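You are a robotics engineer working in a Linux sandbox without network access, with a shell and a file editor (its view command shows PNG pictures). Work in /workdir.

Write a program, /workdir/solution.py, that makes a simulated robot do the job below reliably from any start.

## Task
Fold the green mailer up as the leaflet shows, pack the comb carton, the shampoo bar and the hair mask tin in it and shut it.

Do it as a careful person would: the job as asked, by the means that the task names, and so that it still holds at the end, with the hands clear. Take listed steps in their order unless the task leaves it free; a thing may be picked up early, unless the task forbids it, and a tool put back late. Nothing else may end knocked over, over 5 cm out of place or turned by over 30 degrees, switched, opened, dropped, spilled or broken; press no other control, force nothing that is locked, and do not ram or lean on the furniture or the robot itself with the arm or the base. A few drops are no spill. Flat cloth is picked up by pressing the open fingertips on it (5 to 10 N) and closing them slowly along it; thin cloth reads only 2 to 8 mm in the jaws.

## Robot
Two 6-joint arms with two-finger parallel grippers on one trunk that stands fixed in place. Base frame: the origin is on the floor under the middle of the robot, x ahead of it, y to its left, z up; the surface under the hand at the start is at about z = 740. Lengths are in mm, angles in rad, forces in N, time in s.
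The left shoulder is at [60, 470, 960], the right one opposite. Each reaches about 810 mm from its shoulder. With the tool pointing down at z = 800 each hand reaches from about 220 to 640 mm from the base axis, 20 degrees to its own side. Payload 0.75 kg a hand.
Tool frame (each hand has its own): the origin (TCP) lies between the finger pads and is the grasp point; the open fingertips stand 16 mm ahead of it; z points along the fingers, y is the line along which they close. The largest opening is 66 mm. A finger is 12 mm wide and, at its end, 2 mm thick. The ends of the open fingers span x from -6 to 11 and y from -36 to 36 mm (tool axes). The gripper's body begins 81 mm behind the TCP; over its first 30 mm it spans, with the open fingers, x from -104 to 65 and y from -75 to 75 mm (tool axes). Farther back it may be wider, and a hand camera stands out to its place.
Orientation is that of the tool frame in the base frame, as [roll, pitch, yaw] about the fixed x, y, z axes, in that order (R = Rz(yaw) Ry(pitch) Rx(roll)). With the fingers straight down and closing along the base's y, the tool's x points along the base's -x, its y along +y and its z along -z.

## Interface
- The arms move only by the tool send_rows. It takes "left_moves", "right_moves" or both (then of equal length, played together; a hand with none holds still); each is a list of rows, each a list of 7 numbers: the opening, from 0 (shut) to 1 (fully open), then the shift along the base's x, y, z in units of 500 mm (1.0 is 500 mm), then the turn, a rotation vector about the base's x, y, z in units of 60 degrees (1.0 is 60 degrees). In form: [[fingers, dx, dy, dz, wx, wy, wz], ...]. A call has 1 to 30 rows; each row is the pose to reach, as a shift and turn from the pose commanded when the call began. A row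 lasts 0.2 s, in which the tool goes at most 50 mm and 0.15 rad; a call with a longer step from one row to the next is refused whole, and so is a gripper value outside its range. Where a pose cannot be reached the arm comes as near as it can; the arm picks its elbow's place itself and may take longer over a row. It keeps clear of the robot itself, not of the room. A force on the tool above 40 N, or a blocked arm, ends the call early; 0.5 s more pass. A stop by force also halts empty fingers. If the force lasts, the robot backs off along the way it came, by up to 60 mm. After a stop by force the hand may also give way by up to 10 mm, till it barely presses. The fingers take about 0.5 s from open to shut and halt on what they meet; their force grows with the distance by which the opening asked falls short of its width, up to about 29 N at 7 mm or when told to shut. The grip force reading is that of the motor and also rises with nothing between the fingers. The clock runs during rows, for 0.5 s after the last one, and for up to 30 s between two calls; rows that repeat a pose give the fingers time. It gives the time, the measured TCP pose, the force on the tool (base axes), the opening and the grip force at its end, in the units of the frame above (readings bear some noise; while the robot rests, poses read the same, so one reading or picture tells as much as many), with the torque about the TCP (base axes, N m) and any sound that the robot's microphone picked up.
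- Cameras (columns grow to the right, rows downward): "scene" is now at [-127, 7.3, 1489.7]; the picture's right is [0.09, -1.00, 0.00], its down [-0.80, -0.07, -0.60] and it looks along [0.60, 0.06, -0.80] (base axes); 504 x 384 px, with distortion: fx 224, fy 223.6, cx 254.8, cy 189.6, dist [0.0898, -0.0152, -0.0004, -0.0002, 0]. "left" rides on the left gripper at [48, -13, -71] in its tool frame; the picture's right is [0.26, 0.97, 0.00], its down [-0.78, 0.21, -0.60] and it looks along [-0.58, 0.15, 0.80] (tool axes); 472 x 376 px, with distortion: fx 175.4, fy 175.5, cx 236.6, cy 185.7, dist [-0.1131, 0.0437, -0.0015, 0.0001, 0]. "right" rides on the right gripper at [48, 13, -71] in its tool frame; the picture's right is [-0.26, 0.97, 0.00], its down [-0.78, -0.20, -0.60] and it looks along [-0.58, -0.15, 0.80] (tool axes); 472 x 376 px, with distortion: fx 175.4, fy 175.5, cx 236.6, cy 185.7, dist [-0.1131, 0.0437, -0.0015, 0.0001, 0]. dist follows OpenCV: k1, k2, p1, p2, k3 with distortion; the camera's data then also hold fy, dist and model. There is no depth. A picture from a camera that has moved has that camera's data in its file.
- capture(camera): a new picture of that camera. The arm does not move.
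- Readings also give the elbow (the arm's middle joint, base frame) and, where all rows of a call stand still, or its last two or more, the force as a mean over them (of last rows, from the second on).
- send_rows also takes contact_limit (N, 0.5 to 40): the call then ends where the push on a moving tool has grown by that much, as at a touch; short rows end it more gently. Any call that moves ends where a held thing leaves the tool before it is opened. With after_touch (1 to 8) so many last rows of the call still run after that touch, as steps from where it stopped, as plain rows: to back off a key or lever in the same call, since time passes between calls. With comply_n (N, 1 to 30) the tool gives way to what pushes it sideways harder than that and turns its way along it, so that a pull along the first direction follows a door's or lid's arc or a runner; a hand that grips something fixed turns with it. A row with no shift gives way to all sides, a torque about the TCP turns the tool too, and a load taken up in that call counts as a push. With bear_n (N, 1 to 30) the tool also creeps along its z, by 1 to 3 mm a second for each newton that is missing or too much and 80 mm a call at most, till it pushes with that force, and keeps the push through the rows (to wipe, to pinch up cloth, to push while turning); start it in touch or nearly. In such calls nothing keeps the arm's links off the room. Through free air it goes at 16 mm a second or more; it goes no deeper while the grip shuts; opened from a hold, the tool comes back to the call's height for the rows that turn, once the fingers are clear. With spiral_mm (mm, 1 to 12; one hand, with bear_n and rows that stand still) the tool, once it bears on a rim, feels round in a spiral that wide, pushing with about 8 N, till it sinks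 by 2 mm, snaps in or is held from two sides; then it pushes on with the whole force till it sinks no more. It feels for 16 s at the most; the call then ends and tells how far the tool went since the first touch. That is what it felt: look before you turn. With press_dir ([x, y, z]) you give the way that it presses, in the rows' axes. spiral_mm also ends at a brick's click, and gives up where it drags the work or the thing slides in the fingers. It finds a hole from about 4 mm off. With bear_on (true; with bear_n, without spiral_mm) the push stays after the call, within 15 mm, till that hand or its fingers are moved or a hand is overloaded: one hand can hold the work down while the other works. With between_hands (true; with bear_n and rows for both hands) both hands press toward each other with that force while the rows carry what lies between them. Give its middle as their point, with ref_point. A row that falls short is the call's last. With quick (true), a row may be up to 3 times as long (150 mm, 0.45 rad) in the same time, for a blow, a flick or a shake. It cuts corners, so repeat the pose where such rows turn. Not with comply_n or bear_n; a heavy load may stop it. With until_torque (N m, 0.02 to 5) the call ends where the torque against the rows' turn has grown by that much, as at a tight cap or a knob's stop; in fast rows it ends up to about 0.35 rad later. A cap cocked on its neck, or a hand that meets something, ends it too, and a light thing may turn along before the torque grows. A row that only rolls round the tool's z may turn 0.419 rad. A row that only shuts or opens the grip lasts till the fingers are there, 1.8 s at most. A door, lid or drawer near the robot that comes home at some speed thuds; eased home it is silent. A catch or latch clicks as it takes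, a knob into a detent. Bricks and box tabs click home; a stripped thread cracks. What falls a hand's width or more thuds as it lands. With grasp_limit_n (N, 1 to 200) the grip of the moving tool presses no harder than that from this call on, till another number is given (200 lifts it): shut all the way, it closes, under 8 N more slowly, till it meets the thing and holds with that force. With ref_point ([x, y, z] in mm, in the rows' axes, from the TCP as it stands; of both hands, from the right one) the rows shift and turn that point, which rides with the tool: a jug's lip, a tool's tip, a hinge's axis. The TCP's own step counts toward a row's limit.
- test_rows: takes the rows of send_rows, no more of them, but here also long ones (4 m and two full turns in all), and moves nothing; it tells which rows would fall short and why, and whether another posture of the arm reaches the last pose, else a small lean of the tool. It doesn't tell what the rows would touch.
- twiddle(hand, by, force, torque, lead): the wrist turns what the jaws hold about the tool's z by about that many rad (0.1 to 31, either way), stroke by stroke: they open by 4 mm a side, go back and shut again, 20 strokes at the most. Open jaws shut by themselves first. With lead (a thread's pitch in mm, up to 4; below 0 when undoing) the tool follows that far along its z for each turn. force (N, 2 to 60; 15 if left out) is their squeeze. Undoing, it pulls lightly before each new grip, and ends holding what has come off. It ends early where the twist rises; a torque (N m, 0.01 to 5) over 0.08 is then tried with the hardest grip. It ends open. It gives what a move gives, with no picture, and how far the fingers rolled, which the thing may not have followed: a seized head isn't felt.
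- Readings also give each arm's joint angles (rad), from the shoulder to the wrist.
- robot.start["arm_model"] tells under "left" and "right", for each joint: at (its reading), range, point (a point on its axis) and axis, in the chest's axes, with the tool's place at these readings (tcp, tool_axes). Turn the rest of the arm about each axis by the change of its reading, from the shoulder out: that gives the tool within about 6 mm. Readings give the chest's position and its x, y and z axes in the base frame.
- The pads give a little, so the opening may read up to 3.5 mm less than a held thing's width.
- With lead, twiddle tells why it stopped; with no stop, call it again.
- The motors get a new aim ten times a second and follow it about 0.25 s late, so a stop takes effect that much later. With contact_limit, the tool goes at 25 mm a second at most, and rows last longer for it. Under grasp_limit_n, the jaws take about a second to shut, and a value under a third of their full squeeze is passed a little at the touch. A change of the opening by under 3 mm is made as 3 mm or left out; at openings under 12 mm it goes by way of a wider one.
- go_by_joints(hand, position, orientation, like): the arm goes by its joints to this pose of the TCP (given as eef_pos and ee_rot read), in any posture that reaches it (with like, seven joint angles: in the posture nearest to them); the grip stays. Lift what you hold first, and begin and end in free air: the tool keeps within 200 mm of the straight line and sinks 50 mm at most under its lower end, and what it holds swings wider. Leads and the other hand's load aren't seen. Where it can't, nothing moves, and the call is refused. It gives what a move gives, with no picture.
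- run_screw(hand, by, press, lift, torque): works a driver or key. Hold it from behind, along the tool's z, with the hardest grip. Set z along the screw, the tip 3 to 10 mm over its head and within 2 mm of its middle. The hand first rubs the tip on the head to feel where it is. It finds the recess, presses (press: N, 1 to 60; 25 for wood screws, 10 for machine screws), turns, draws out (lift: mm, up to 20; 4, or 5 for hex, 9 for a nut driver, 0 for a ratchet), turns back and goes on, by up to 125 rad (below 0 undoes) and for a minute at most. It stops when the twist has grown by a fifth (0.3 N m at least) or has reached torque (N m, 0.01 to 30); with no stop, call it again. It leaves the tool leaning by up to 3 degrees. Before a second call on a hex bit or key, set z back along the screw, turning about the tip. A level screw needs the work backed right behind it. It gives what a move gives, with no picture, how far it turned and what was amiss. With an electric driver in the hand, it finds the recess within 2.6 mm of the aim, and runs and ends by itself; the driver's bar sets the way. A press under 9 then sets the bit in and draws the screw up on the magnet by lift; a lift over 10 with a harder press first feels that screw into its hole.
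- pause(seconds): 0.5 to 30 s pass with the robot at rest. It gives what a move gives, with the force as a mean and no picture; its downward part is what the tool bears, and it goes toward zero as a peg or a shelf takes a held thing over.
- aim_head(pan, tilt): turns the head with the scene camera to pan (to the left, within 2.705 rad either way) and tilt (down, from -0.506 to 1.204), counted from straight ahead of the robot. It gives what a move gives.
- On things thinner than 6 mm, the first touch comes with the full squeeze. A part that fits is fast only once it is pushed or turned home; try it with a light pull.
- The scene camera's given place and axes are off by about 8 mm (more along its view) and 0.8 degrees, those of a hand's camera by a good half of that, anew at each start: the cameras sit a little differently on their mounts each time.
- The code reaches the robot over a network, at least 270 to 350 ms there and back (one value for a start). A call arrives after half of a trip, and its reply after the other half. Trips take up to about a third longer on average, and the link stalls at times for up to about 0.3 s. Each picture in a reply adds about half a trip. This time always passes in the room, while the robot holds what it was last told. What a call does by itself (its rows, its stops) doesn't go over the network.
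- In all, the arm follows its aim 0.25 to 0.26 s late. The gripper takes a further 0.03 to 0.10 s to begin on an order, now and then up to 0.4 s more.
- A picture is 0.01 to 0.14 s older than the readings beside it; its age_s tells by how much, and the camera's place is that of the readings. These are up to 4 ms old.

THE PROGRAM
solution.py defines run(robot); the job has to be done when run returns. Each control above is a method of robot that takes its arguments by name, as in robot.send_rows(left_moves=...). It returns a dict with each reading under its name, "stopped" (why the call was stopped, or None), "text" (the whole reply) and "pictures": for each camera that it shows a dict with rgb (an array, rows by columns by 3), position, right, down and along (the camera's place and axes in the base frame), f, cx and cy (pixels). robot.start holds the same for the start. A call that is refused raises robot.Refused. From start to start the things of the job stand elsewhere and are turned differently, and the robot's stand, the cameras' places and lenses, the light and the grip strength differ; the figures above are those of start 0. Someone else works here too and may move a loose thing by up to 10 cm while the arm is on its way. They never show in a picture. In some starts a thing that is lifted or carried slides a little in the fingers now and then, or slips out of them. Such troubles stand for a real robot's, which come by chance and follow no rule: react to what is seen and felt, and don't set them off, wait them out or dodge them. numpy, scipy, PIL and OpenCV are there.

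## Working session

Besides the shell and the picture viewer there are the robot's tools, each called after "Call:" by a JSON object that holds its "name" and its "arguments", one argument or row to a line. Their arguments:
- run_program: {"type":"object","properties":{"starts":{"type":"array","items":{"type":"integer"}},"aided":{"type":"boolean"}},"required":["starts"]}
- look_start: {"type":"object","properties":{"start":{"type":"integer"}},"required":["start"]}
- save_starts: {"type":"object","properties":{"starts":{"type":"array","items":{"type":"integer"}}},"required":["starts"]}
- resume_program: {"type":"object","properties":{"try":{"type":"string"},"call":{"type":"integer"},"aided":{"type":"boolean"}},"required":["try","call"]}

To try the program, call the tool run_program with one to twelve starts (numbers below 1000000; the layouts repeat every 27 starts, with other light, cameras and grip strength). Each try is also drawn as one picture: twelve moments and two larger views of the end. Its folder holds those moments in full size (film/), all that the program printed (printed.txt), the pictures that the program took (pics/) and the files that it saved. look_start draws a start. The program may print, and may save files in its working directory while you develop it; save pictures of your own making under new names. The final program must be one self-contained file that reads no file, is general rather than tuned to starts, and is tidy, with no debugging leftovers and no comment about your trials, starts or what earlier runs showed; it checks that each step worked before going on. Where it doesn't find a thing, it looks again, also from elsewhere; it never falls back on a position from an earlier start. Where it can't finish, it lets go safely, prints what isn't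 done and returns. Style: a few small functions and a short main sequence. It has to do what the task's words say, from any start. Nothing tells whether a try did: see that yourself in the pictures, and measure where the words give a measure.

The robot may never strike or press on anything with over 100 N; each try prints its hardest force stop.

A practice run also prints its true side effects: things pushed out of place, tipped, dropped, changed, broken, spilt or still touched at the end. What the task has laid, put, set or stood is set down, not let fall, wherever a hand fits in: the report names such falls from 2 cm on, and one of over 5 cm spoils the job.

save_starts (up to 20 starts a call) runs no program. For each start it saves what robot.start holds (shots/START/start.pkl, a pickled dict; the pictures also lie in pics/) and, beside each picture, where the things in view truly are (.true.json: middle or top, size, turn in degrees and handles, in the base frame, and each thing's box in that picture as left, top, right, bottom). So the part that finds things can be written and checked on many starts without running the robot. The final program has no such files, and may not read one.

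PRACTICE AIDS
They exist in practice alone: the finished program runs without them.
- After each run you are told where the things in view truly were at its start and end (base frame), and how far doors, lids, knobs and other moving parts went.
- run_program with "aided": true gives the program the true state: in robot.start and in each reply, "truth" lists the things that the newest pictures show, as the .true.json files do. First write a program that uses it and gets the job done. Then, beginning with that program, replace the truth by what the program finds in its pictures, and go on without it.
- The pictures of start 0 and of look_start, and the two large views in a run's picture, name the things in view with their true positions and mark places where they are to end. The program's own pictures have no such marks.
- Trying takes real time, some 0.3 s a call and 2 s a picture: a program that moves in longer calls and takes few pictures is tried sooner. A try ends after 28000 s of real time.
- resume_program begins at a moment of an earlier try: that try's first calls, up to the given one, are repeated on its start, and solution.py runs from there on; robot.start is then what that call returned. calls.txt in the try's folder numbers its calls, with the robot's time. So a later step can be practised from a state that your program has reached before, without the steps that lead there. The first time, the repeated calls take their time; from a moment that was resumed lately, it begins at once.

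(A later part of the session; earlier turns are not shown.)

View /workdir/v/a.png

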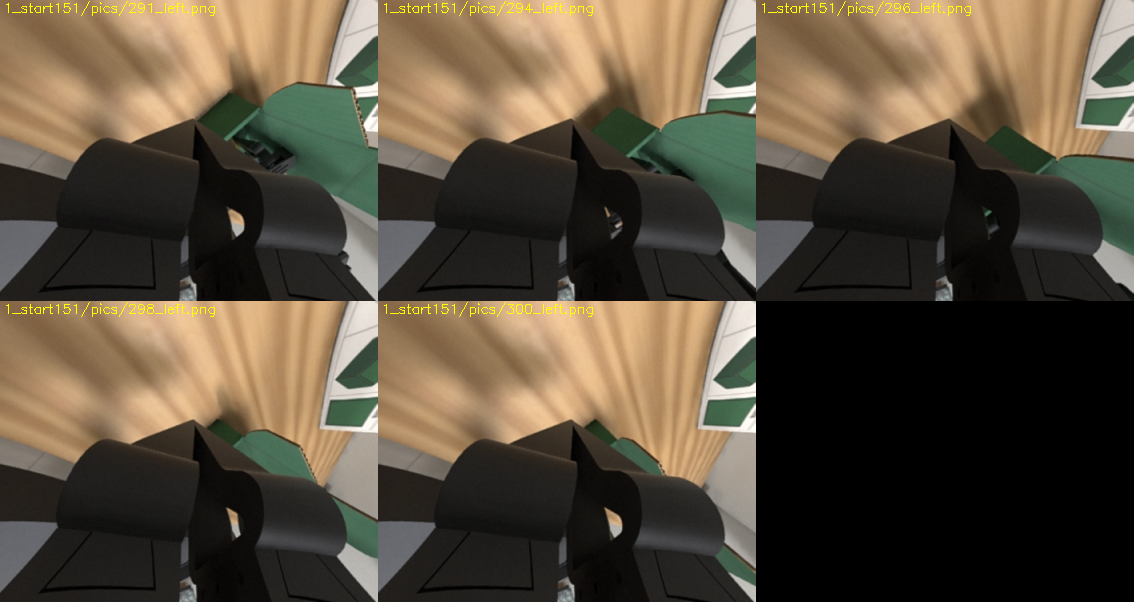

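```bash
cd /workdir; ls; wc -l src/*; cat build.sh go.sh; cat e40.py
```

```text
an.py
an4.py
an5.py
best.py
build.sh
cal1.py
cal2.py
calls.py
cam.py
chk.py
dev.py
dev0.py
dev_v5.py
dry.py
e1.py
e10.py
e11.py
e12.py
e13.py
e14.py
e15.py
e16.py
e17.py
e18.py
e19.py
e2.py
e20.py
e21.py
e22.py
e23.py
e24.py
e25.py
e26.py
e27.py
e28.py
e29.py
e3.py
e30.py
e31.py
e32.py
e33.py
e34.py
e35.py
e36.py
e37.py
e38.py
e39.py
e4.py
e40.py
e41.py
e42.py
e43.py
e44.py
e45.py
e46.py
e47.py
e48.py
e49.py
e5.py
e50.py
e51.py
e52.py
e53.py
e54.py
e55.py
e56.py
e57.py
e58.py
e59.py
e6.py
e60.py
e61.py
e7.py
e8.py
e9.py
final_v1.py
forces.py
go.sh
hand.py
jt.py
kin.py
last.sh
lay.py
lay2.py
lf.py
lg.py
lib.py
ll.sh
lo.sh
look.py
m1.py
m2.py
m3.py
mc.py
mont.py
pics
pv.sh
res.py
runs
scan.py
shots
solution.py
src
src_v1
src_v2
src_v3
src_v4
src_v5
src_v6
src_v7
start0
strip.py
sub.py
sweep.py
t.py
t10.py
t2.py
t3.py
t4.py
t5.py
t6.py
t7.py
t8.py
t9.py
tips.py
tpl.pkl
tpl0.py
v
vis.py
xlib.py
xlib0.py
  162 src/a_geom.py
  210 src/b_arm.py
   39 src/c_model.py
  124 src/c_see.py
  121 src/c_track.py
   55 src/c_wares.py
  124 src/d_cal.py
  114 src/e_job.py
  133 src/f_walls.py
  185 src/g_sides.py
  242 src/h_pack.py
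  126 src/i_lid.py
   36 src/j_main.py
 1671 total
#!/bin/bash
cat src/*.py dev.py "$@" > solution.py
cat src/*.py dev.py > lib.py
#!/bin/bash
# go.sh exp RUN CALL
./build.sh $1.py && python3 res.py $2 $3
def main(rig,j=None):
    j=j or newjob(rig)
    for name,step in STEPS[globals().get('FROM',0):]: step(j)
    if not DRY: j.note('end','scene',LEFT,RIGHT)
def run(robot): dev(robot,main)
```

```bash
cd /workdir; cat src/h_pack.py src/i_lid.py src/j_main.py
```

```text
# -------------------------------------------------------- moving the goods

HOVER, CARRY = 60, 32
HUB = [(340, 0), (370, -35), (310, -30), (310, 30), (390, 10)]
STORE = [(x, y) for y in (-640, -770) for x in (320, 440, 560)]
OUTSIDE = np.vstack([HULL] + [[2.5 + x * (5 + 0.28 * d), y * out, 16 - d] for d in (0, 10, 20, 35, 55)
                              for out in (33, 35 + 0.44 * d) for x in (-1, 0, 1) for y in (-1, 1)])


def find(job, name, hand):
    """Looks for a good on the table with the head's camera, then with a hand's from two sides."""
    for camera, roll in (("scene", 0), ("scene", 90), (hand, 0), (hand, 90)):
        if camera == hand or roll:
            middle = job.goods.get(name, flat(430, 150, 0))[:3, 3]
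            T = view_pose(job.rig[hand], middle, 330, 10, 0, roll * SIDE[hand])
            job.travel(hand, parked(hand) if T is None or camera != hand else T, OPEN)
        found = find_good(name, *job.shot(camera))
        if found is not None:
            job.goods[name] = found
            return
    raise Failed(f"the {name} was not found")


def clearance(job, T, name):
    """How far the open hand at T stays from the other goods, the robot's stand and the table's far side."""
    points = apply(T, OUTSIDE)
    high = points[points[:, 2] > TABLE + 40]
    gaps = [high[high[:, 2] < 860, 0].min(initial=999) - 195, max(640, T[0, 3] + 90) - high[:, 0].max()]
    for other in job.goods.keys() - {name}:
        beside = abs(apply(inv(job.goods[other]), points)) - np.multiply(GOODS[other], [0.5, 0.5, 1])
        gaps.append(np.linalg.norm(np.maximum(beside, 0), axis=1).min())
    return min(gaps)


def level_way(arm, start, grip, goal):
    """The tool's path that carries a thing straight and level, turning it the way that the joints allow."""
    a, b = arm.joints(start @ grip), arm.joints(goal @ grip)
    heading = lambda u: (true_tool(arm.name, mix(a, b, u), arm.errors) @ inv(grip))[:3, 0]
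    return lambda u: raised(pose(mix(start[:3, 3], goal[:3, 3], u), frame(Z, heading(u))) @ grip, CARRY)


def plan_move(job, hand, name, goals, grips):
    """The best (pose of the good, grip, goal) for moving it in one go; or None."""
    arm = job.rig[hand]

    def cost(T):
        room = min(margin(arm.joints(raised(T, z))) for z in (0, HOVER))
        gap = clearance(job, T, name) if room > 0.05 else 0
        return np.inf if gap < 2 else -60 * min(room, 0.5) - 2 * min(gap, 14)
    sources, plans = [slid(job.goods[name], 0, 0, yaw) for yaw in range(0, 360, 20 if name == TIN else 180)], []
    for lean, shift in grips:
        grip = tip_at([shift, 0, 10], axes(lean, 180, 0), TIP - 5 * Z)
        ends = [(cost(goal @ grip) + 0.05 * apart(pose(goals[0][:3, 3]), pose(goal[:3, 3])), goal) for goal in goals]
        for source in sources:
            price, roll = cost(source @ grip) + 0.3 * abs(lean) + 0.5 * shift, arm.joints(source @ grip)[5]
            plans += [(price + more + 2 * abs(arm.joints(goal @ grip)[5] - roll), source, grip, goal)
                      for more, goal in ends if price + more < np.inf]
    for _, *plan in sorted(plans, key=lambda plan: plan[0]):
        way = level_way(arm, *plan)
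        if min(margin(arm.joints(way(u))) for u in np.linspace(0, 1, 12)) > 0.05:
            return plan
    return None


def holds(job, hand, name):
    job.rig.run()
    return -7 < job.rig[hand].gap - GOODS[name][1] < 5


def grasp(job, hand, name, T):
    """Comes down to T, takes the good gently and lifts it. Tells whether it is held."""
    rig = job.rig
    rig.go({hand: by_joints(rig[hand], raised(T, HOVER))})
    rig.go({hand: raised(T, 25)}, speed=70)
    rig.go({hand: T}, speed=50, rest=1)
    rig.squeeze(hand, 8)
    rig.go({hand: raised(T, CARRY)}, speed=70, rest=2)
    return holds(job, hand, name)


def pick(job, hand, name, goals, grips):
    """Takes a good so that it can be set down at one of the goals. Gives the plan, or None if there is none."""
    aside = 0
    for _ in range(7):
        plan = plan_move(job, hand, name, goals, grips)
        if plan is None:
            job.park(hand)
            return None
        source, grip, goal = plan
        job.travel(hand, between(raised(source @ grip, HOVER), parked(hand), aside), OPEN)
        seen = find_good(name, *job.shot(hand), source[:2, 3], (140, 140))
        if seen is None:
            find(job, name, hand)
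            aside = (aside + 0.1) % 0.3
            continue
        job.goods[name] = seen
        seen = pose(seen[:3, 3], source[:3, :3]) if name == TIN else min(
            (seen, slid(seen, 0, 0, 180)), key=lambda T: apart(T, source))
        if apart(seen, source) < 8 and grasp(job, hand, name, seen @ grip):
            return seen, grip, goal
    raise Failed(f"the {name} could not be picked up")


def set_down(job, hand, name, goal, grip, spare):
    """Tells whether the good was still in the jaws when it got there."""
    job.rig.go({hand: goal @ grip}, speed=50, rest=2)
    held = holds(job, hand, name)
    job.rig.go({}, opening={hand: min(OPEN, GOODS[name][1] + spare)}, rest=3)
    job.rig.run(grasp_limit_n=200)
    return held


def shift(job, hand, name, spots, leans=(0, 12, -12, 25, -25, 35, 45)):
    """Moves a good to one of some spots on the table. Tells whether this hand can."""
    goals = [pose([*spot, TABLE + 2], rot(Z, yaw)) for spot in spots for yaw in range(0, 360, 20)]
    grips = [(lean, along) for lean in leans for along in (0, 25)[:1 + (name == COMB)]]
    for _ in range(4):
        plan = pick(job, hand, name, goals, grips)
        if plan is None:
            return False
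        _, grip, goal = plan
        job.rig.go({hand: level_way(job.rig[hand], *plan)}, speed=150)
        done = holds(job, hand, name) and set_down(job, hand, name, goal, grip, 14)
        job.rig.go({hand: raised(goal @ grip, HOVER)})
        job.park(hand)
        if done:
            job.goods[name] = raised(goal, -2)
            return True
        find(job, name, hand)
    raise Failed(f"the {name} keeps slipping from the fingers")


def draw_near(job, name):
    """Drags a good that cannot be gripped towards the nearer shoulder, with the fingertips on its top."""
    rig, hand = job.rig, LEFT if job.goods[name][1, 3] > 0 else RIGHT

    def touch(good, nearer):
        top = apply(good, GOODS[name][2] * Z)
        away = (top - shoulder(hand)) * [1, 1, 0]
        lean = np.interp(np.linalg.norm(away) - nearer, [560, 700], [15, 44])
        return tip_at(top - nearer * unit(away), leaning(hand, top, lean))
    job.travel(hand, raised(touch(job.goods[name], 30), HOVER), 16)
    seen = find_good(name, *job.shot(hand), job.goods[name][:2, 3], (20, 20))
    if seen is not None:
        far = np.clip(np.linalg.norm((seen[:3, 3] - shoulder(hand))[:2]) - 565, 40, 100)
        rig.go({hand: raised(touch(seen, 6), 20)})
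        rig.go({hand: touch(seen, 6)}, speed=30)
        job.press(hand, 5, 4)
        rig.go({hand: lambda u: touch(seen, 6 + far * u)}, speed=40, rest=2)
        job.back_off(hand, HOVER)
    job.park(hand)
    find(job, name, hand)


def free_of_goods(job, spots, name, distance):
    return [spot for spot in spots if all(np.linalg.norm(job.goods[other][:2, 3] - spot) > distance
                                          for other in job.goods.keys() - {name})]


def store(job, name, spots):
    """Brings a good to one of some spots on the right; the left hand fetches what the right one cannot reach."""
    spots = free_of_goods(job, spots, name, 110)[:2]
    for _ in range(4):
        if shift(job, RIGHT, name, spots, (0, 12, -12, 25, -25)):
            return
        if job.goods[name][1, 3] > -200 and not job.angles:
            shift(job, LEFT, name, free_of_goods(job, HUB, name, 110))
        if shift(job, RIGHT, name, spots):
            return
        draw_near(job, name)
    raise Failed(f"the {name} cannot be reached")


def set_aside(job):
    """Moves the goods out of the way of the folding, to bare table."""
    for name in GOODS:
        find(job, name, LEFT)
    picture, camera = job.shot("scene")
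    wood, patch = colour_mask(picture, "wood"), grid(np.linspace(-70, 70, 8), np.linspace(-70, 70, 8), [TABLE])
    job.bare = [spot for spot in STORE if sample(wood, project(picture, camera, patch + [*spot, 0])).mean() > 0.9]
    for name in sorted(GOODS, key=lambda name: np.linalg.norm(job.goods[name][:2, 3] - [370, -40])):
        store(job, name, job.bare)


def put_in(job, name, height, plan):
    """Carries a held good in over the right wall and sets it down. Tells whether it is in the box."""
    rig, (source, grip, goal) = job.rig, plan
    goal = inv(job.box) @ goal
    at = lambda x, y, z: job.box @ pose([x, y, z], goal[:3, :3])
    rig.go({RIGHT: level_way(rig[RIGHT], source, grip, at(245, -50, 0))}, speed=150)
    rig.go({RIGHT: at(235, -50, 88) @ grip})
    rig.settle(RIGHT)
    job.locate()
    if not holds(job, RIGHT, name):
        return False
    rig.go({RIGHT: at(0, -28, 88) @ grip}, rest=1)
    held = holds(job, RIGHT, name)
    if held:
        held = set_down(job, RIGHT, name, job.box @ goal, grip, 6)
        rig.go({RIGHT: at(0, goal[1, 3], height + 22) @ grip}, speed=50)
        rig.go({RIGHT: at(0, -28, 88) @ grip}, speed=70)
    inside = held or height_in_box(job, name, (height, CARD)) is not None
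    rig.go({RIGHT: at(235, -50, 88) @ grip}, speed=150)
    return inside


def height_in_box(job, name, heights):
    """The height, of some, at which the hands' cameras see a good lie in the box; or None."""
    for hand in (RIGHT, LEFT):
        shot = job.shot(hand)
        for height in heights:
            seen = find_good(name, *shot, job.box[:2, 3], (70, 70), TABLE + height)
            if seen is not None and (abs(apply(inv(job.box), seen[:3, 3])[:2]) < [70, 45]).all():
                return height
    return None


def pack_good(job, name, height):
    """Sets a good in the middle of the box, on what lies there up to a height."""
    y, over, yaws, lean = (-5, 3, (0, 180), 0) if name == COMB else (-2, 1, (90,), -12)
    for _ in range(5):
        goals = [job.box @ pose([0, y, height + over], rot(Z, yaw)) for yaw in yaws]
        plan = pick(job, RIGHT, name, goals, [(lean, 0)])
        if plan is None:
            store(job, name, job.bare)
        elif put_in(job, name, height, plan):
            return
        else:
            job.park(RIGHT)
            find(job, name, RIGHT)
    raise Failed(f"the {name} could not be brought into the box")


def pack(job):
    height = CARD
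    for name in GOODS:
        pack_good(job, name, height)
        height += GOODS[name][2]
    for hand in HANDS:
        job.park(hand)


# ----------------------------------------------------------------- the lid

STATION_LID = flat(405, -15, -90)


def hold_wall(job, hand):
    grip = lambda out: job.box @ tip_at([-SIDE[hand] * 88.5, -30, 54], axes(26, 90, 90)) @ pose([0, 0, -out])
    job.hover(hand, lambda: grip(65), 36)
    job.rig.go({hand: grip(0)}, speed=60)
    job.pinch(hand, hand + " wall", WALL)
    job.press(hand, 10)


def crease_tuck(job):
    """Bends the tuck by its right edge, only so far that it will bear on the front wall and keep the lid shut."""
    rig = job.rig
    grip = lambda angle, out=0: job.box @ job.panel("tuck", {"tuck": angle}) @ tip_at(
        [51, 270, 1.5], axes(90, 210, 120)) @ pose([0, 0, -out])
    job.travel(RIGHT, grip(0, 60), 50)
    rig.go({RIGHT: grip(0)}, speed=60)
    job.pinch(RIGHT, "tuck")
    job.angles["tuck"] = 63
    rig.go({RIGHT: lambda u: grip(120 * u)}, rest=6)
    rig.go({RIGHT: lambda u: grip(mix(120, 65, u))})
    job.pinch(RIGHT, "tuck")
    rig.go({}, opening={RIGHT: 20}, rest=2)
    rig.go({RIGHT: grip(65, 70)})
    job.park(RIGHT)


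def at_wing(job, hand, angle, out=0):
    """The tool, from the side, with its front fingertip on a wing and the other behind the lid; and its opening."""
    s, wing = -SIDE[hand], hand + " wing"
    tip = apply(job.panel(wing, {wing: angle}), [s * 128, 184, -1.5])
    R, opening = axes(75, 90 + 90 * s, 90 + 90 * s), np.clip(64 - tip[1] + (175 - angle) / 6, 0, OPEN)
    return job.box @ tip_at(tip, R, finger(R, -Y, opening)) @ pose([0, 0, -out]), opening


def fold_wing(job, hand):
    """A finger sweeps the wing round; then the jaws squeeze it against the lid. Tells whether they had it."""
    job.travel(hand, *at_wing(job, hand, -25, 50))
    job.trace(hand, at_wing, [(-25, 50), (-25, 0)], 70, 1)
    job.trace(hand, at_wing, [(-25,), (175,)], 70, 20)
    job.rig.go({}, opening={hand: 0}, rest=11)
    job.rig.run()
    folded = 5.5 < job.rig[hand].gap < 14
    job.trace(hand, at_wing, [(175,), (95,)], 120, 8)
    job.angles[hand + " wing"] = 96 * folded
    job.trace(hand, at_wing, [(95, 0), (95, 60)], 120, 1)
    return folded


def over_lid(job, panel, y, angles, pitch, way, opening, up):
    """The tool with one fingertip on the outside of the lid or the tuck; and its opening."""
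    tip = apply(job.panel(panel, angles), [14, y, -1.5]) + up * Z
    R = rot(X, pitch) @ axes(np.interp(angles["lid"], [0, 30], [34, 20]), 180, 0)
    return job.box @ tip_at(tip, R, finger(R, way, opening)), opening


def astride_tuck(job, hand, lid, tuck, r, up):
    """One fingertip is on the tuck, r from its crease, and one on the lid."""
    pitch = np.interp(lid, [30, 45, 58, 66], [0, 17, 28, 33])
    opening = min(OPEN, (r * sin(tuck) + 3) / cos(lid - pitch))
    return over_lid(job, "tuck", 245 + r, {"lid": lid, "tuck": tuck}, pitch, -Y, opening, up)


def on_lid(job, hand, lid, pitch, opening, up):
    return over_lid(job, "lid", 207, {"lid": lid}, pitch, Y, opening, up)


def steer_tuck(job):
    """The left fingers, on edge, hold the box down; the right jaws steer the tuck in behind the front wall."""
    on_wall = lambda z: job.box @ tip_at([-85, -33, z], axes(65, 0, 0))
    job.hover(LEFT, lambda: on_wall(112), 0, {"tuck": 4, "lid": 4})
    job.rig.go({LEFT: on_wall(81)}, speed=40)
    job.press(LEFT, 11, 3)
    lid, tuck = np.clip(job.angles.get("lid", 0), 0, 44), job.angles["tuck"]
    keys = [(max(lid, key[0]), *key[1:]) for key in (
        (0, tuck, 46, 30), (0, tuck, 46, 0), (5, 95, 44, 0), (15, 124, 41, 0), (30, 130, 38, 2), (45, 132, 38, 6),
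        (57, 132, 38, 6), (66, 126, 37, 2))]
    job.travel(RIGHT, *astride_tuck(job, RIGHT, *keys[0]))
    job.trace(RIGHT, astride_tuck, keys[:2], 50)
    job.press(RIGHT, 5)
    job.trace(RIGHT, astride_tuck, keys[1:], 30)
    job.trace(RIGHT, on_lid, [(66, 33, 40, 0), (68, 10, OPEN, 0)], 40)
    job.press(LEFT, 0, 3)
    job.rig.go({LEFT: on_wall(96)}, speed=20, rest=2)
    job.back_off(LEFT, 70)


def press_lid(job):
    """Presses the lid home from where the right hand is. Tells whether it has stayed shut."""
    job.trace(RIGHT, on_lid, [(68, 10, OPEN, 0), (90, 10, OPEN, 0)], 30, 8)
    job.press(RIGHT, 12, 8)
    job.press(RIGHT, 0)
    job.trace(RIGHT, on_lid, [(90, 10, OPEN, 0), (90, 10, OPEN, 60)], 40, 1)
    job.park(RIGHT)
    job.angles.update({"lid": 91, "tuck": 89})
    beside = lambda: job.box @ tip_at([-230, -40, 122], axes(85, 0, 0))
    job.hover(LEFT, beside, OPEN, {"lid": 8}, {"lid": 50, "tuck": 60})
    return job.angles["lid"] > 87.5


def shut_lid(job):
    """Steers the tuck in unless it is in already, and presses the lid. Tells whether that has stayed shut."""
    if job.angles.get("lid", 0) < 65:
        steer_tuck(job)
    else:
        job.travel(RIGHT, *on_lid(job, RIGHT, 68, 10, OPEN, 20))
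    return press_lid(job)


def shut(job):
    for hand, other in ((RIGHT, LEFT), (LEFT, RIGHT)):
        hold_wall(job, other)
        if hand == RIGHT:
            crease_tuck(job)
        require(any(fold_wing(job, hand) for _ in range(2)), f"the {hand} wing could not be folded")
        job.back_off(other, 80, 30)
        job.park(other)
        job.park(hand)
    require(any(shut_lid(job) for _ in range(3)), "the lid does not stay shut")
    job.park(LEFT)
    job.rig.run()


# ----------------------------------------------------------- main sequence

STEPS = [("setting the goods aside", set_aside), ("raising the front and back walls", raise_walls),
         ("folding the left side", fold_left_side), ("folding the right side", fold_right_side),
         ("packing the goods", pack), ("shutting the lid", shut)]


def let_go(rig, hand):
    """Lowers a held good till it stands, opens the jaws, and takes the hand out of the way."""
    arm = rig[hand]
    if arm.opening == 0 and arm.gap > 30:
        with suppress(Stopped):
            rig.go({hand: raised(arm.goal, TABLE + 22 - arm.goal[2, 3])}, speed=40)
            rig.run(contact_limit=8)
    rig.go({}, opening={hand: min(OPEN, arm.gap + 12)}, rest=4)
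    rig.go({hand: arm.goal @ pose([0, 0, -90])})
    rig.go({hand: by_joints(arm, parked(hand))})
    rig.run()


def run(robot):
    rig, steps = Rig(robot), list(STEPS)
    try:
        job = Job(rig)
        while steps:
            steps[0][1](job)
            steps.pop(0)
        print("The mailer is folded, packed and shut.")
    except (Failed, robot.Refused) as trouble:
        print(f"Stopped: {trouble}. Not done: {', '.join(name for name, _ in steps)}.")
        for hand in HANDS:
            rig.forget()
            with suppress(Failed, robot.Refused):
                let_go(rig, hand)
```

```bash
cd /workdir; cat src/a_geom.py src/b_arm.py src/c_model.py
```

```text
"""Folds the green mailer, packs the three goods in it and shuts it. Lengths are in mm, angles in degrees."""
import re
from contextlib import suppress

import cv2
import numpy as np
from scipy.ndimage import map_coordinates
from scipy.spatial.transform import Rotation

# ---------------------------------------------------------------- geometry

X, Y, Z = np.eye(3)
LEFT, RIGHT = HANDS = ("left", "right")
SIDE = {LEFT: 1, RIGHT: -1}
TABLE, FAR_EDGE = 740.0, 645.0
DOWN = np.diag([-1.0, 1.0, -1.0])


class Failed(Exception):
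    """A step did not work and cannot be made good."""


class Stopped(Failed):
    """The robot ended a move early."""


def require(condition, trouble):
    if not condition:
        raise Failed(trouble)


def unit(v):
    v = np.asarray(v, float)
    return v / np.linalg.norm(v)


def turn(vector):
    return cv2.Rodrigues(np.asarray(vector, float))[0]


def rot(axis, degrees):
    return turn(unit(axis) * np.radians(degrees))


def turn_vector(R):
    return Rotation.from_matrix(R).as_rotvec()


def frame(z, x):
    z = unit(z)
    x = unit(np.asarray(x, float) - np.dot(x, z) * z)
    return np.column_stack([x, np.cross(z, x), z])


def pose(p=(0, 0, 0), R=np.eye(3)):
    T = np.eye(4)
    T[:3, :3], T[:3, 3] = R, p
    return T


def small(v):
    """The pose of a shift (mm) and a turn vector (degrees)."""
    return pose(v[:3], turn(np.radians(v[3:])))


def flat(x, y, yaw):
    return pose([x, y, TABLE], rot(Z, yaw))


def inv(T):
    return pose(-T[:3, :3].T @ T[:3, 3], T[:3, :3].T)


def apply(T, points):
    return np.asarray(points, float) @ T[:3, :3].T + T[:3, 3]


def diff(A, B):
    """Shift (mm) and turn (degrees) from A to B, in their common axes."""
    return np.r_[B[:3, 3] - A[:3, 3], np.degrees(turn_vector(B[:3, :3] @ A[:3, :3].T))]


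def local(A, B):
    return diff(np.eye(4), inv(A) @ B)


def slid(T, x, y, yaw):
    return T @ small([x, y, 0, 0, 0, yaw])


def raised(T, height):
    return pose([0, 0, height]) @ T


def apart(A, B):
    """How far two poses are apart, in mm; a degree counts as one."""
    return np.linalg.norm(diff(A, B))


def mix(a, b, u):
    return a + (b - a) * u


def between(A, B, u):
    d = diff(A, B) * u
    return pose(A[:3, 3] + d[:3], turn(np.radians(d[3:])) @ A[:3, :3])


def sin(degrees):
    return np.sin(np.radians(degrees))


def cos(degrees):
    return np.cos(np.radians(degrees))


def descend(residuals, x, rounds):
    """Gauss-Newton; after the first rounds, residuals far over 3 count less."""
    for i in range(rounds):
        r = residuals(x)
        J = np.column_stack([(residuals(x + e) - r) / 1e-3 for e in np.eye(len(x)) * 1e-3])
        w = 1 / np.hypot(1, r / 3) if i > 1 else np.ones(len(r))
        x = x - np.linalg.solve(J.T @ (J * w[:, None]), J.T @ (w * r))
    return x


# -------------------------------------------------------------- kinematics

LIMITS = np.array([[-3.054, 3.054], [-1.815, 1.222], [0.035, 3.107],
                   [-3.054, 3.054], [-1.833, 2.199], [-3.054, 3.054]])
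LINKS = np.array([[0, 0, 0], [59.6, 0, 300], [0, 0, 200], [0, 0, 100], [0, 0, 104.7], [0, 0, 95]])


def shoulder(hand):
    return np.array([60.0, 470.0 * SIDE[hand], 960.0])


def forward(hand, q):
    roll, p, R = -SIDE[hand] * Z, shoulder(hand), np.eye(3)
    for axis, angle, link in zip((roll, Y, Y, roll, Y, roll), q, LINKS):
        R = R @ turn(axis * angle)
        p = p + R @ link
    return pose(p, R)


def inverse(hand, T):
    """Joint angles for a tool pose; beyond its reach the arm is stretched out."""
    w = T[:3, 3] - 199.7 * T[:3, 2] - shoulder(hand)
    a, b, bend = np.hypot(59.6, 300), 300.0, np.arctan2(59.6, 300)
    d = min(np.linalg.norm(w), a + b - 1e-6)
    pan = np.arctan2(w[1], w[0])
    lift = np.arctan2(np.hypot(*w[:2]), w[2]) - np.arccos((a * a + d * d - b * b) / (2 * a * d)) - bend
    elbow = np.pi - np.arccos((a * a + b * b - d * d) / (2 * a * b)) + bend
    M = (turn(Z * pan) @ turn(Y * (lift + elbow))).T @ T[:3, :3]
    s = -SIDE[hand]
    return np.array([s * pan, lift, elbow, s * np.arctan2(M[1, 2], M[0, 2]),
                     np.arccos(np.clip(M[2, 2], -1, 1)), s * np.arctan2(M[2, 1], -M[2, 0])])


def margin(q):
    """How far (rad) a posture is from the joints' ends, a straight elbow and a straight wrist."""
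    return min((q - LIMITS[:, 0]).min(), (LIMITS[:, 1] - q).min(), q[2] - 0.3, q[4] - 0.1)


# ------------------------------------------------------------------ motion

CAMERA = {h: pose([48, -13 * s, -71], frame([-0.576, 0.153 * s, 0.803], [0.256 * s, 0.967, 0]))
          for h, s in SIDE.items()}
ERROR_SPREAD = np.array([1, 1, 1, 4, 2, 3] + [6] * 3 + [0.5] * 3 + [3] * 3 + [0.3] * 3, float)
OPEN = 66.0
STIFFNESS = np.degrees([4500, 4500, 4500, 2000, 2000, 2000])
TIP = np.array([2.5, 0, 16])
WORK = pose([330, 0, TABLE])


def true_tool(hand, q, errors):
    """Where the tool truly is at read joint angles, given the joint and stand errors."""
    return WORK @ small(errors[6:12]) @ inv(WORK) @ forward(hand, q + np.radians(errors[:6]))


def true_camera(hand, q, errors):
    return true_tool(hand, q, errors) @ CAMERA[hand] @ small(errors[12:])


def sag_and_friction(q):
    """By how much (rad) each joint hangs behind its command, and how wide its dead band is."""
    elbow = 306 * np.sin(q[1] + 0.196)
    load = 0.0078 * elbow + 0.0123 * (elbow + 300 * np.sin(q[1] + q[2]))
    return (np.radians([0, 0.19 * load, 0.27, 0, 0, 0]),
            np.radians([0.15, 0.35 + 0.11 * load, 0.42, 0.15, 0.22, 0.22]))


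class Arm:
    """One arm: its calibration, where it is meant to be, and what it was last told."""

    def __init__(self, name, reading):
        self.name = name
        self.errors = np.zeros(18)
        self.read(reading)
        self.aim = self.q.copy()
        self.sent = forward(name, self.q)
        self.opening = OPEN
        self.push = np.zeros(3)

    def read(self, reading):
        axes = Rotation.from_euler("xyz", reading[self.name + "_ee_rot"]).as_matrix()
        self.q = inverse(self.name, pose(reading[self.name + "_eef_pos"], axes))
        self.gap = reading[self.name + "_finger_gap"]
        self.grip = reading[self.name + "_finger_force"]

    def joints(self, T):
        """The joint readings at which the tool truly stands at T."""
        stand = WORK @ small(self.errors[6:12]) @ inv(WORK)
        return inverse(self.name, inv(stand) @ T) - np.radians(self.errors[:6])

    @property
    def goal(self):
        return true_tool(self.name, self.aim, self.errors)

    def give(self, q, push):
        """By how much the joints have to be led for the fingertips to push with a force."""
        if not push.any():
            return np.zeros(6)
        tips = np.array([apply(forward(self.name, q + e), TIP) for e in np.eye(7, 6) * 1e-4])
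        return (tips[:6] - tips[6]) / 1e-4 @ push / STIFFNESS

    def commands(self, start, rows):
        """Poses to command for queued rows: each joint is led by its sag, its friction and the push."""
        at, lead, poses = start, np.zeros(6), []
        for q, _, push in rows:
            sag, friction = sag_and_friction(q)
            q = q + self.give(q, push)
            moving = abs(q - at) > 0.0012
            lead, at = np.where(moving, np.sign(q - at), lead), np.where(moving, q, at)
            poses.append(forward(self.name, q - sag + lead * friction))
        return poses


class Rig:
    """Both arms. Moves are queued as true tool poses and sent together."""

    def __init__(self, robot):
        self.robot = robot
        self.arms = {h: Arm(h, robot.start) for h in HANDS}
        self.queue, self.origin, self.reply = [], None, robot.start
        self.heard = ""
        self.gains = {camera: white_balance(picture) for camera, picture in robot.start["pictures"].items()}

    def __getitem__(self, hand):
        return self.arms[hand]

    def take(self, reply):
        self.reply = reply
        self.heard += "".join(line for line in reply["text"].splitlines() if line.startswith("heard"))
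        for arm in self.arms.values():
            arm.read(reply)

    def place(self, hand, T):
        """Commands a pose outright; rows can only shift what was commanded before. False if it was stopped."""
        try:
            self.take(self.robot.go_by_joints(
                hand=hand, position=T[:3, 3].tolist(), like=self.reply[hand + "_joint angles"],
                orientation=Rotation.from_matrix(T[:3, :3]).as_euler("xyz").tolist()))
        except self.robot.Refused:
            self[hand].sent = forward(hand, self[hand].q)
            return True
        self[hand].sent = T
        return not self.reply["stopped"]

    def command(self, poses):
        """Commands both hands anew, as is needed after any stop."""
        require(any(all(self.place(hand, poses[hand]) for hand in HANDS) for _ in range(4)), "an arm is blocked")

    def go(self, paths, speed=120, opening=None, push=None, rest=0):
        """Queues a move. A path is a pose, reached straight, or a function of 0..1 that gives poses."""
        if not self.queue:
            self.origin = {h: self[h].aim + self[h].give(self[h].aim, self[h].push) for h in HANDS}
        tracks, cost = {}, np.zeros(24)
        for hand, path in paths.items():
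            if not callable(path):
                path = lambda u, A=self[hand].goal, B=path: between(A, B, u)
            poses = [self[hand].goal] + [path(u) for u in np.arange(1, 25) / 24]
            track = np.array([self[hand].aim] + [self[hand].joints(T) for T in poses[1:]])
            if min(map(margin, track[1:])) < -0.08 or abs(np.diff(track, axis=0)).max() > 1:
                raise Failed(f"the {hand} hand cannot reach {poses[-1][:3, 3].round()}")
            steps = np.array([diff(A, B) for A, B in zip(poses, poses[1:])])
            cost = np.max([cost, np.linalg.norm(steps[:, :3], axis=1) / (0.2 * speed),
                           np.linalg.norm(steps[:, 3:], axis=1) / min(5.0, 0.08 * speed),
                           abs(np.diff(track, axis=0)).max(1) / 0.2], axis=0)
            tracks[hand] = track
        for hand, width in (opening or {}).items():
            self[hand].opening = width
        for hand, force in (push or {}).items():
            self[hand].push = np.array(force, float)
        time = np.r_[0, np.cumsum(cost + 1e-6)]
        for t in np.linspace(0, time[-1], int(time[-1]) + 2)[1:].tolist() + [time[-1]] * rest:
            for hand, track in tracks.items():
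                self[hand].aim = np.array([np.interp(t, time, joint) for joint in track.T])
            self.queue.append({h: (self[h].aim, self[h].opening, self[h].push) for h in HANDS})

    def run(self, **options):
        """Sends what is queued. After a bump the hands go on, gently at first; the third one ends it."""
        queue, self.queue = self.queue, []
        if not queue:
            return
        poses = {h: self[h].commands(self.origin[h], [row[h] for row in queue]) for h in HANDS}
        rows, bumps = [{h: (row[h][1], poses[h][i]) for h in HANDS} for i, row in enumerate(queue)], 0
        while rows:
            rows = self.divided(rows, 48)
            done, stop = self.send(rows[:30], options)
            rows, bumps = rows[done:], bumps + bool(stop)
            if "passed its limit" in stop and bumps < 3:
                rows = self.divided(rows[:1], 4) + rows[1:]
            elif stop:
                for arm in (self[h] for h in HANDS if f"{h} hand" in stop):
                    arm.aim, arm.push = arm.q.copy(), np.zeros(3)
                raise Stopped(stop.partition(";")[0])

    def divided(self, rows, step):
        """The rows, with more of them between those that lie over a step (mm) apart."""
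        result = [{h: (0, self[h].sent) for h in HANDS}]
        for row in rows:
            last = result[-1]
            steps = np.array([diff(last[h][1], row[h][1]) for h in HANDS]).reshape(2, 2, 3)
            parts = int((np.linalg.norm(steps, axis=2) / [step, step / 6]).max()) + 1
            result += [{h: (row[h][0], between(last[h][1], row[h][1], (k + 1) / parts)) for h in HANDS}
                       for k in range(parts)]
        return result[1:]

    def send(self, rows, options):
        """Sends rows. Tells how many of them were done, and what kept a hand from the others."""
        moves = {h + "_moves": [[row[h][0] / OPEN, *diff(self[h].sent, row[h][1]) / [500, 500, 500, 60, 60, 60]]
                                for row in rows] for h in HANDS}
        self.take(self.robot.send_rows(**moves, **options))
        stop, text = self.reply["stopped"] or "", self.reply["text"]
        number = re.search(r"row (\d+)", stop)
        done = max(1, int(number[1]) - 1) if number else len(rows)
        if "left the tool" in stop:
            self.command({h: rows[done - 1][h][1] for h in HANDS})
            return done, ""
        for hand in HANDS:
            self[hand].sent = rows[-1][hand][1]
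        short = [float(mm) for mm in re.findall(r"short by ([\d.]+) mm", text)]
        if stop or short:
            self.command({h: forward(h, self[h].q - sag_and_friction(self[h].q)[0]) for h in HANDS})
        if stop:
            return done - 1, stop
        return done, "a pose was out of reach;" + text if max(short, default=0) > 18 else ""

    def squeeze(self, hand, force):
        """Shuts one hand's jaws with no more than a force; that limit stays till another is given."""
        self.run()
        self[hand].opening = 0
        self.take(self.robot.send_rows(**{hand + "_moves": [[0] * 7] * 7}, grasp_limit_n=force))

    def forget(self):
        """Drops what is queued, and leads both hands on from where they are."""
        self.queue = []
        for arm in self.arms.values():
            arm.aim, arm.push = arm.q.copy(), np.zeros(3)
            arm.opening = 0 if arm.grip > 3 else np.clip(arm.gap, 0, OPEN)

    def settle(self, hand):
        """Lets a free hand come to rest, so that its next move is led from where it truly is."""
        self.go({}, rest=1)
        self.run()
        self[hand].aim = self[hand].q.copy()

    def look(self, camera):
        self.run()
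        picture = self.robot.capture(camera=camera)["pictures"][camera]
        return {**picture, "rgb": picture["rgb"] * self.gains[camera]}


# ------------------------------------------------------------ mailer model
# The mailer's own frame: origin under the middle of its floor, x to its right, y to its lid.

def mirrored(half):
    return half + [(-x, y) for x, y in half[::-1]]


def panel_table():
    """name: (parent, point of the crease, direction in which the panel lies from it, outline)."""
    table = {
        "floor": (None, (0, 0), (0, 1), mirrored([(93, -59), (93, 59)])),
        "front": ("floor", (0, -59), (0, -1), mirrored([(10, -130), (90, -130), (90, -59)])),
        "back": ("floor", (0, 59), (0, 1), mirrored([(90, 59), (90, 130)])),
        "lid": ("back", (0, 130), (0, 1), mirrored([(82, 130), (82, 245)])),
        "tuck": ("lid", (0, 245), (0, 1), mirrored([(76, 245), (76, 290), (73.6, 299), (67, 305.6), (58, 308)]))}
    ear = [(90, 62.5), (143, 62.5), (143, 111), (118, 126.5), (90, 128)]
    for side, s in (("right", 1), ("left", -1)):
        for name, parent, outline in (
                ("front ear", "front", [(x, -y) for x, y in ear[::-1]]), ("back ear", "back", ear),
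                ("outer", "floor", [(93, -60.5), (164, -60.5), (164, 60.5), (93, 60.5)]),
                ("top", side + " outer", [(164, -57), (171, -57), (171, 57), (164, 57)]),
                ("inner", side + " top", [(171, -55), (241, -55), (241, 55), (171, 55)]),
                ("wing", "lid", [(82, 133), (96, 136), (108, 142), (125, 157), (143, 180), (143, 215), (82, 237)])):
            table[f"{side} {name}"] = (parent, (s * outline[0][0], 0), (s, 0), [(s * x, y) for x, y in outline[::s]])
    return table


PANELS = panel_table()


def panel_poses(angles):
    """For each panel, the move from its place in the flat blank to its place at these crease angles."""
    poses = {None: np.eye(4)}
    for name, (parent, point, way, _) in PANELS.items():
        crease = pose([*point, 1.5])
        poses[name] = poses[parent] @ crease @ pose(R=rot([way[1], -way[0], 0], angles.get(name, 0))) @ inv(crease)
    return poses
```

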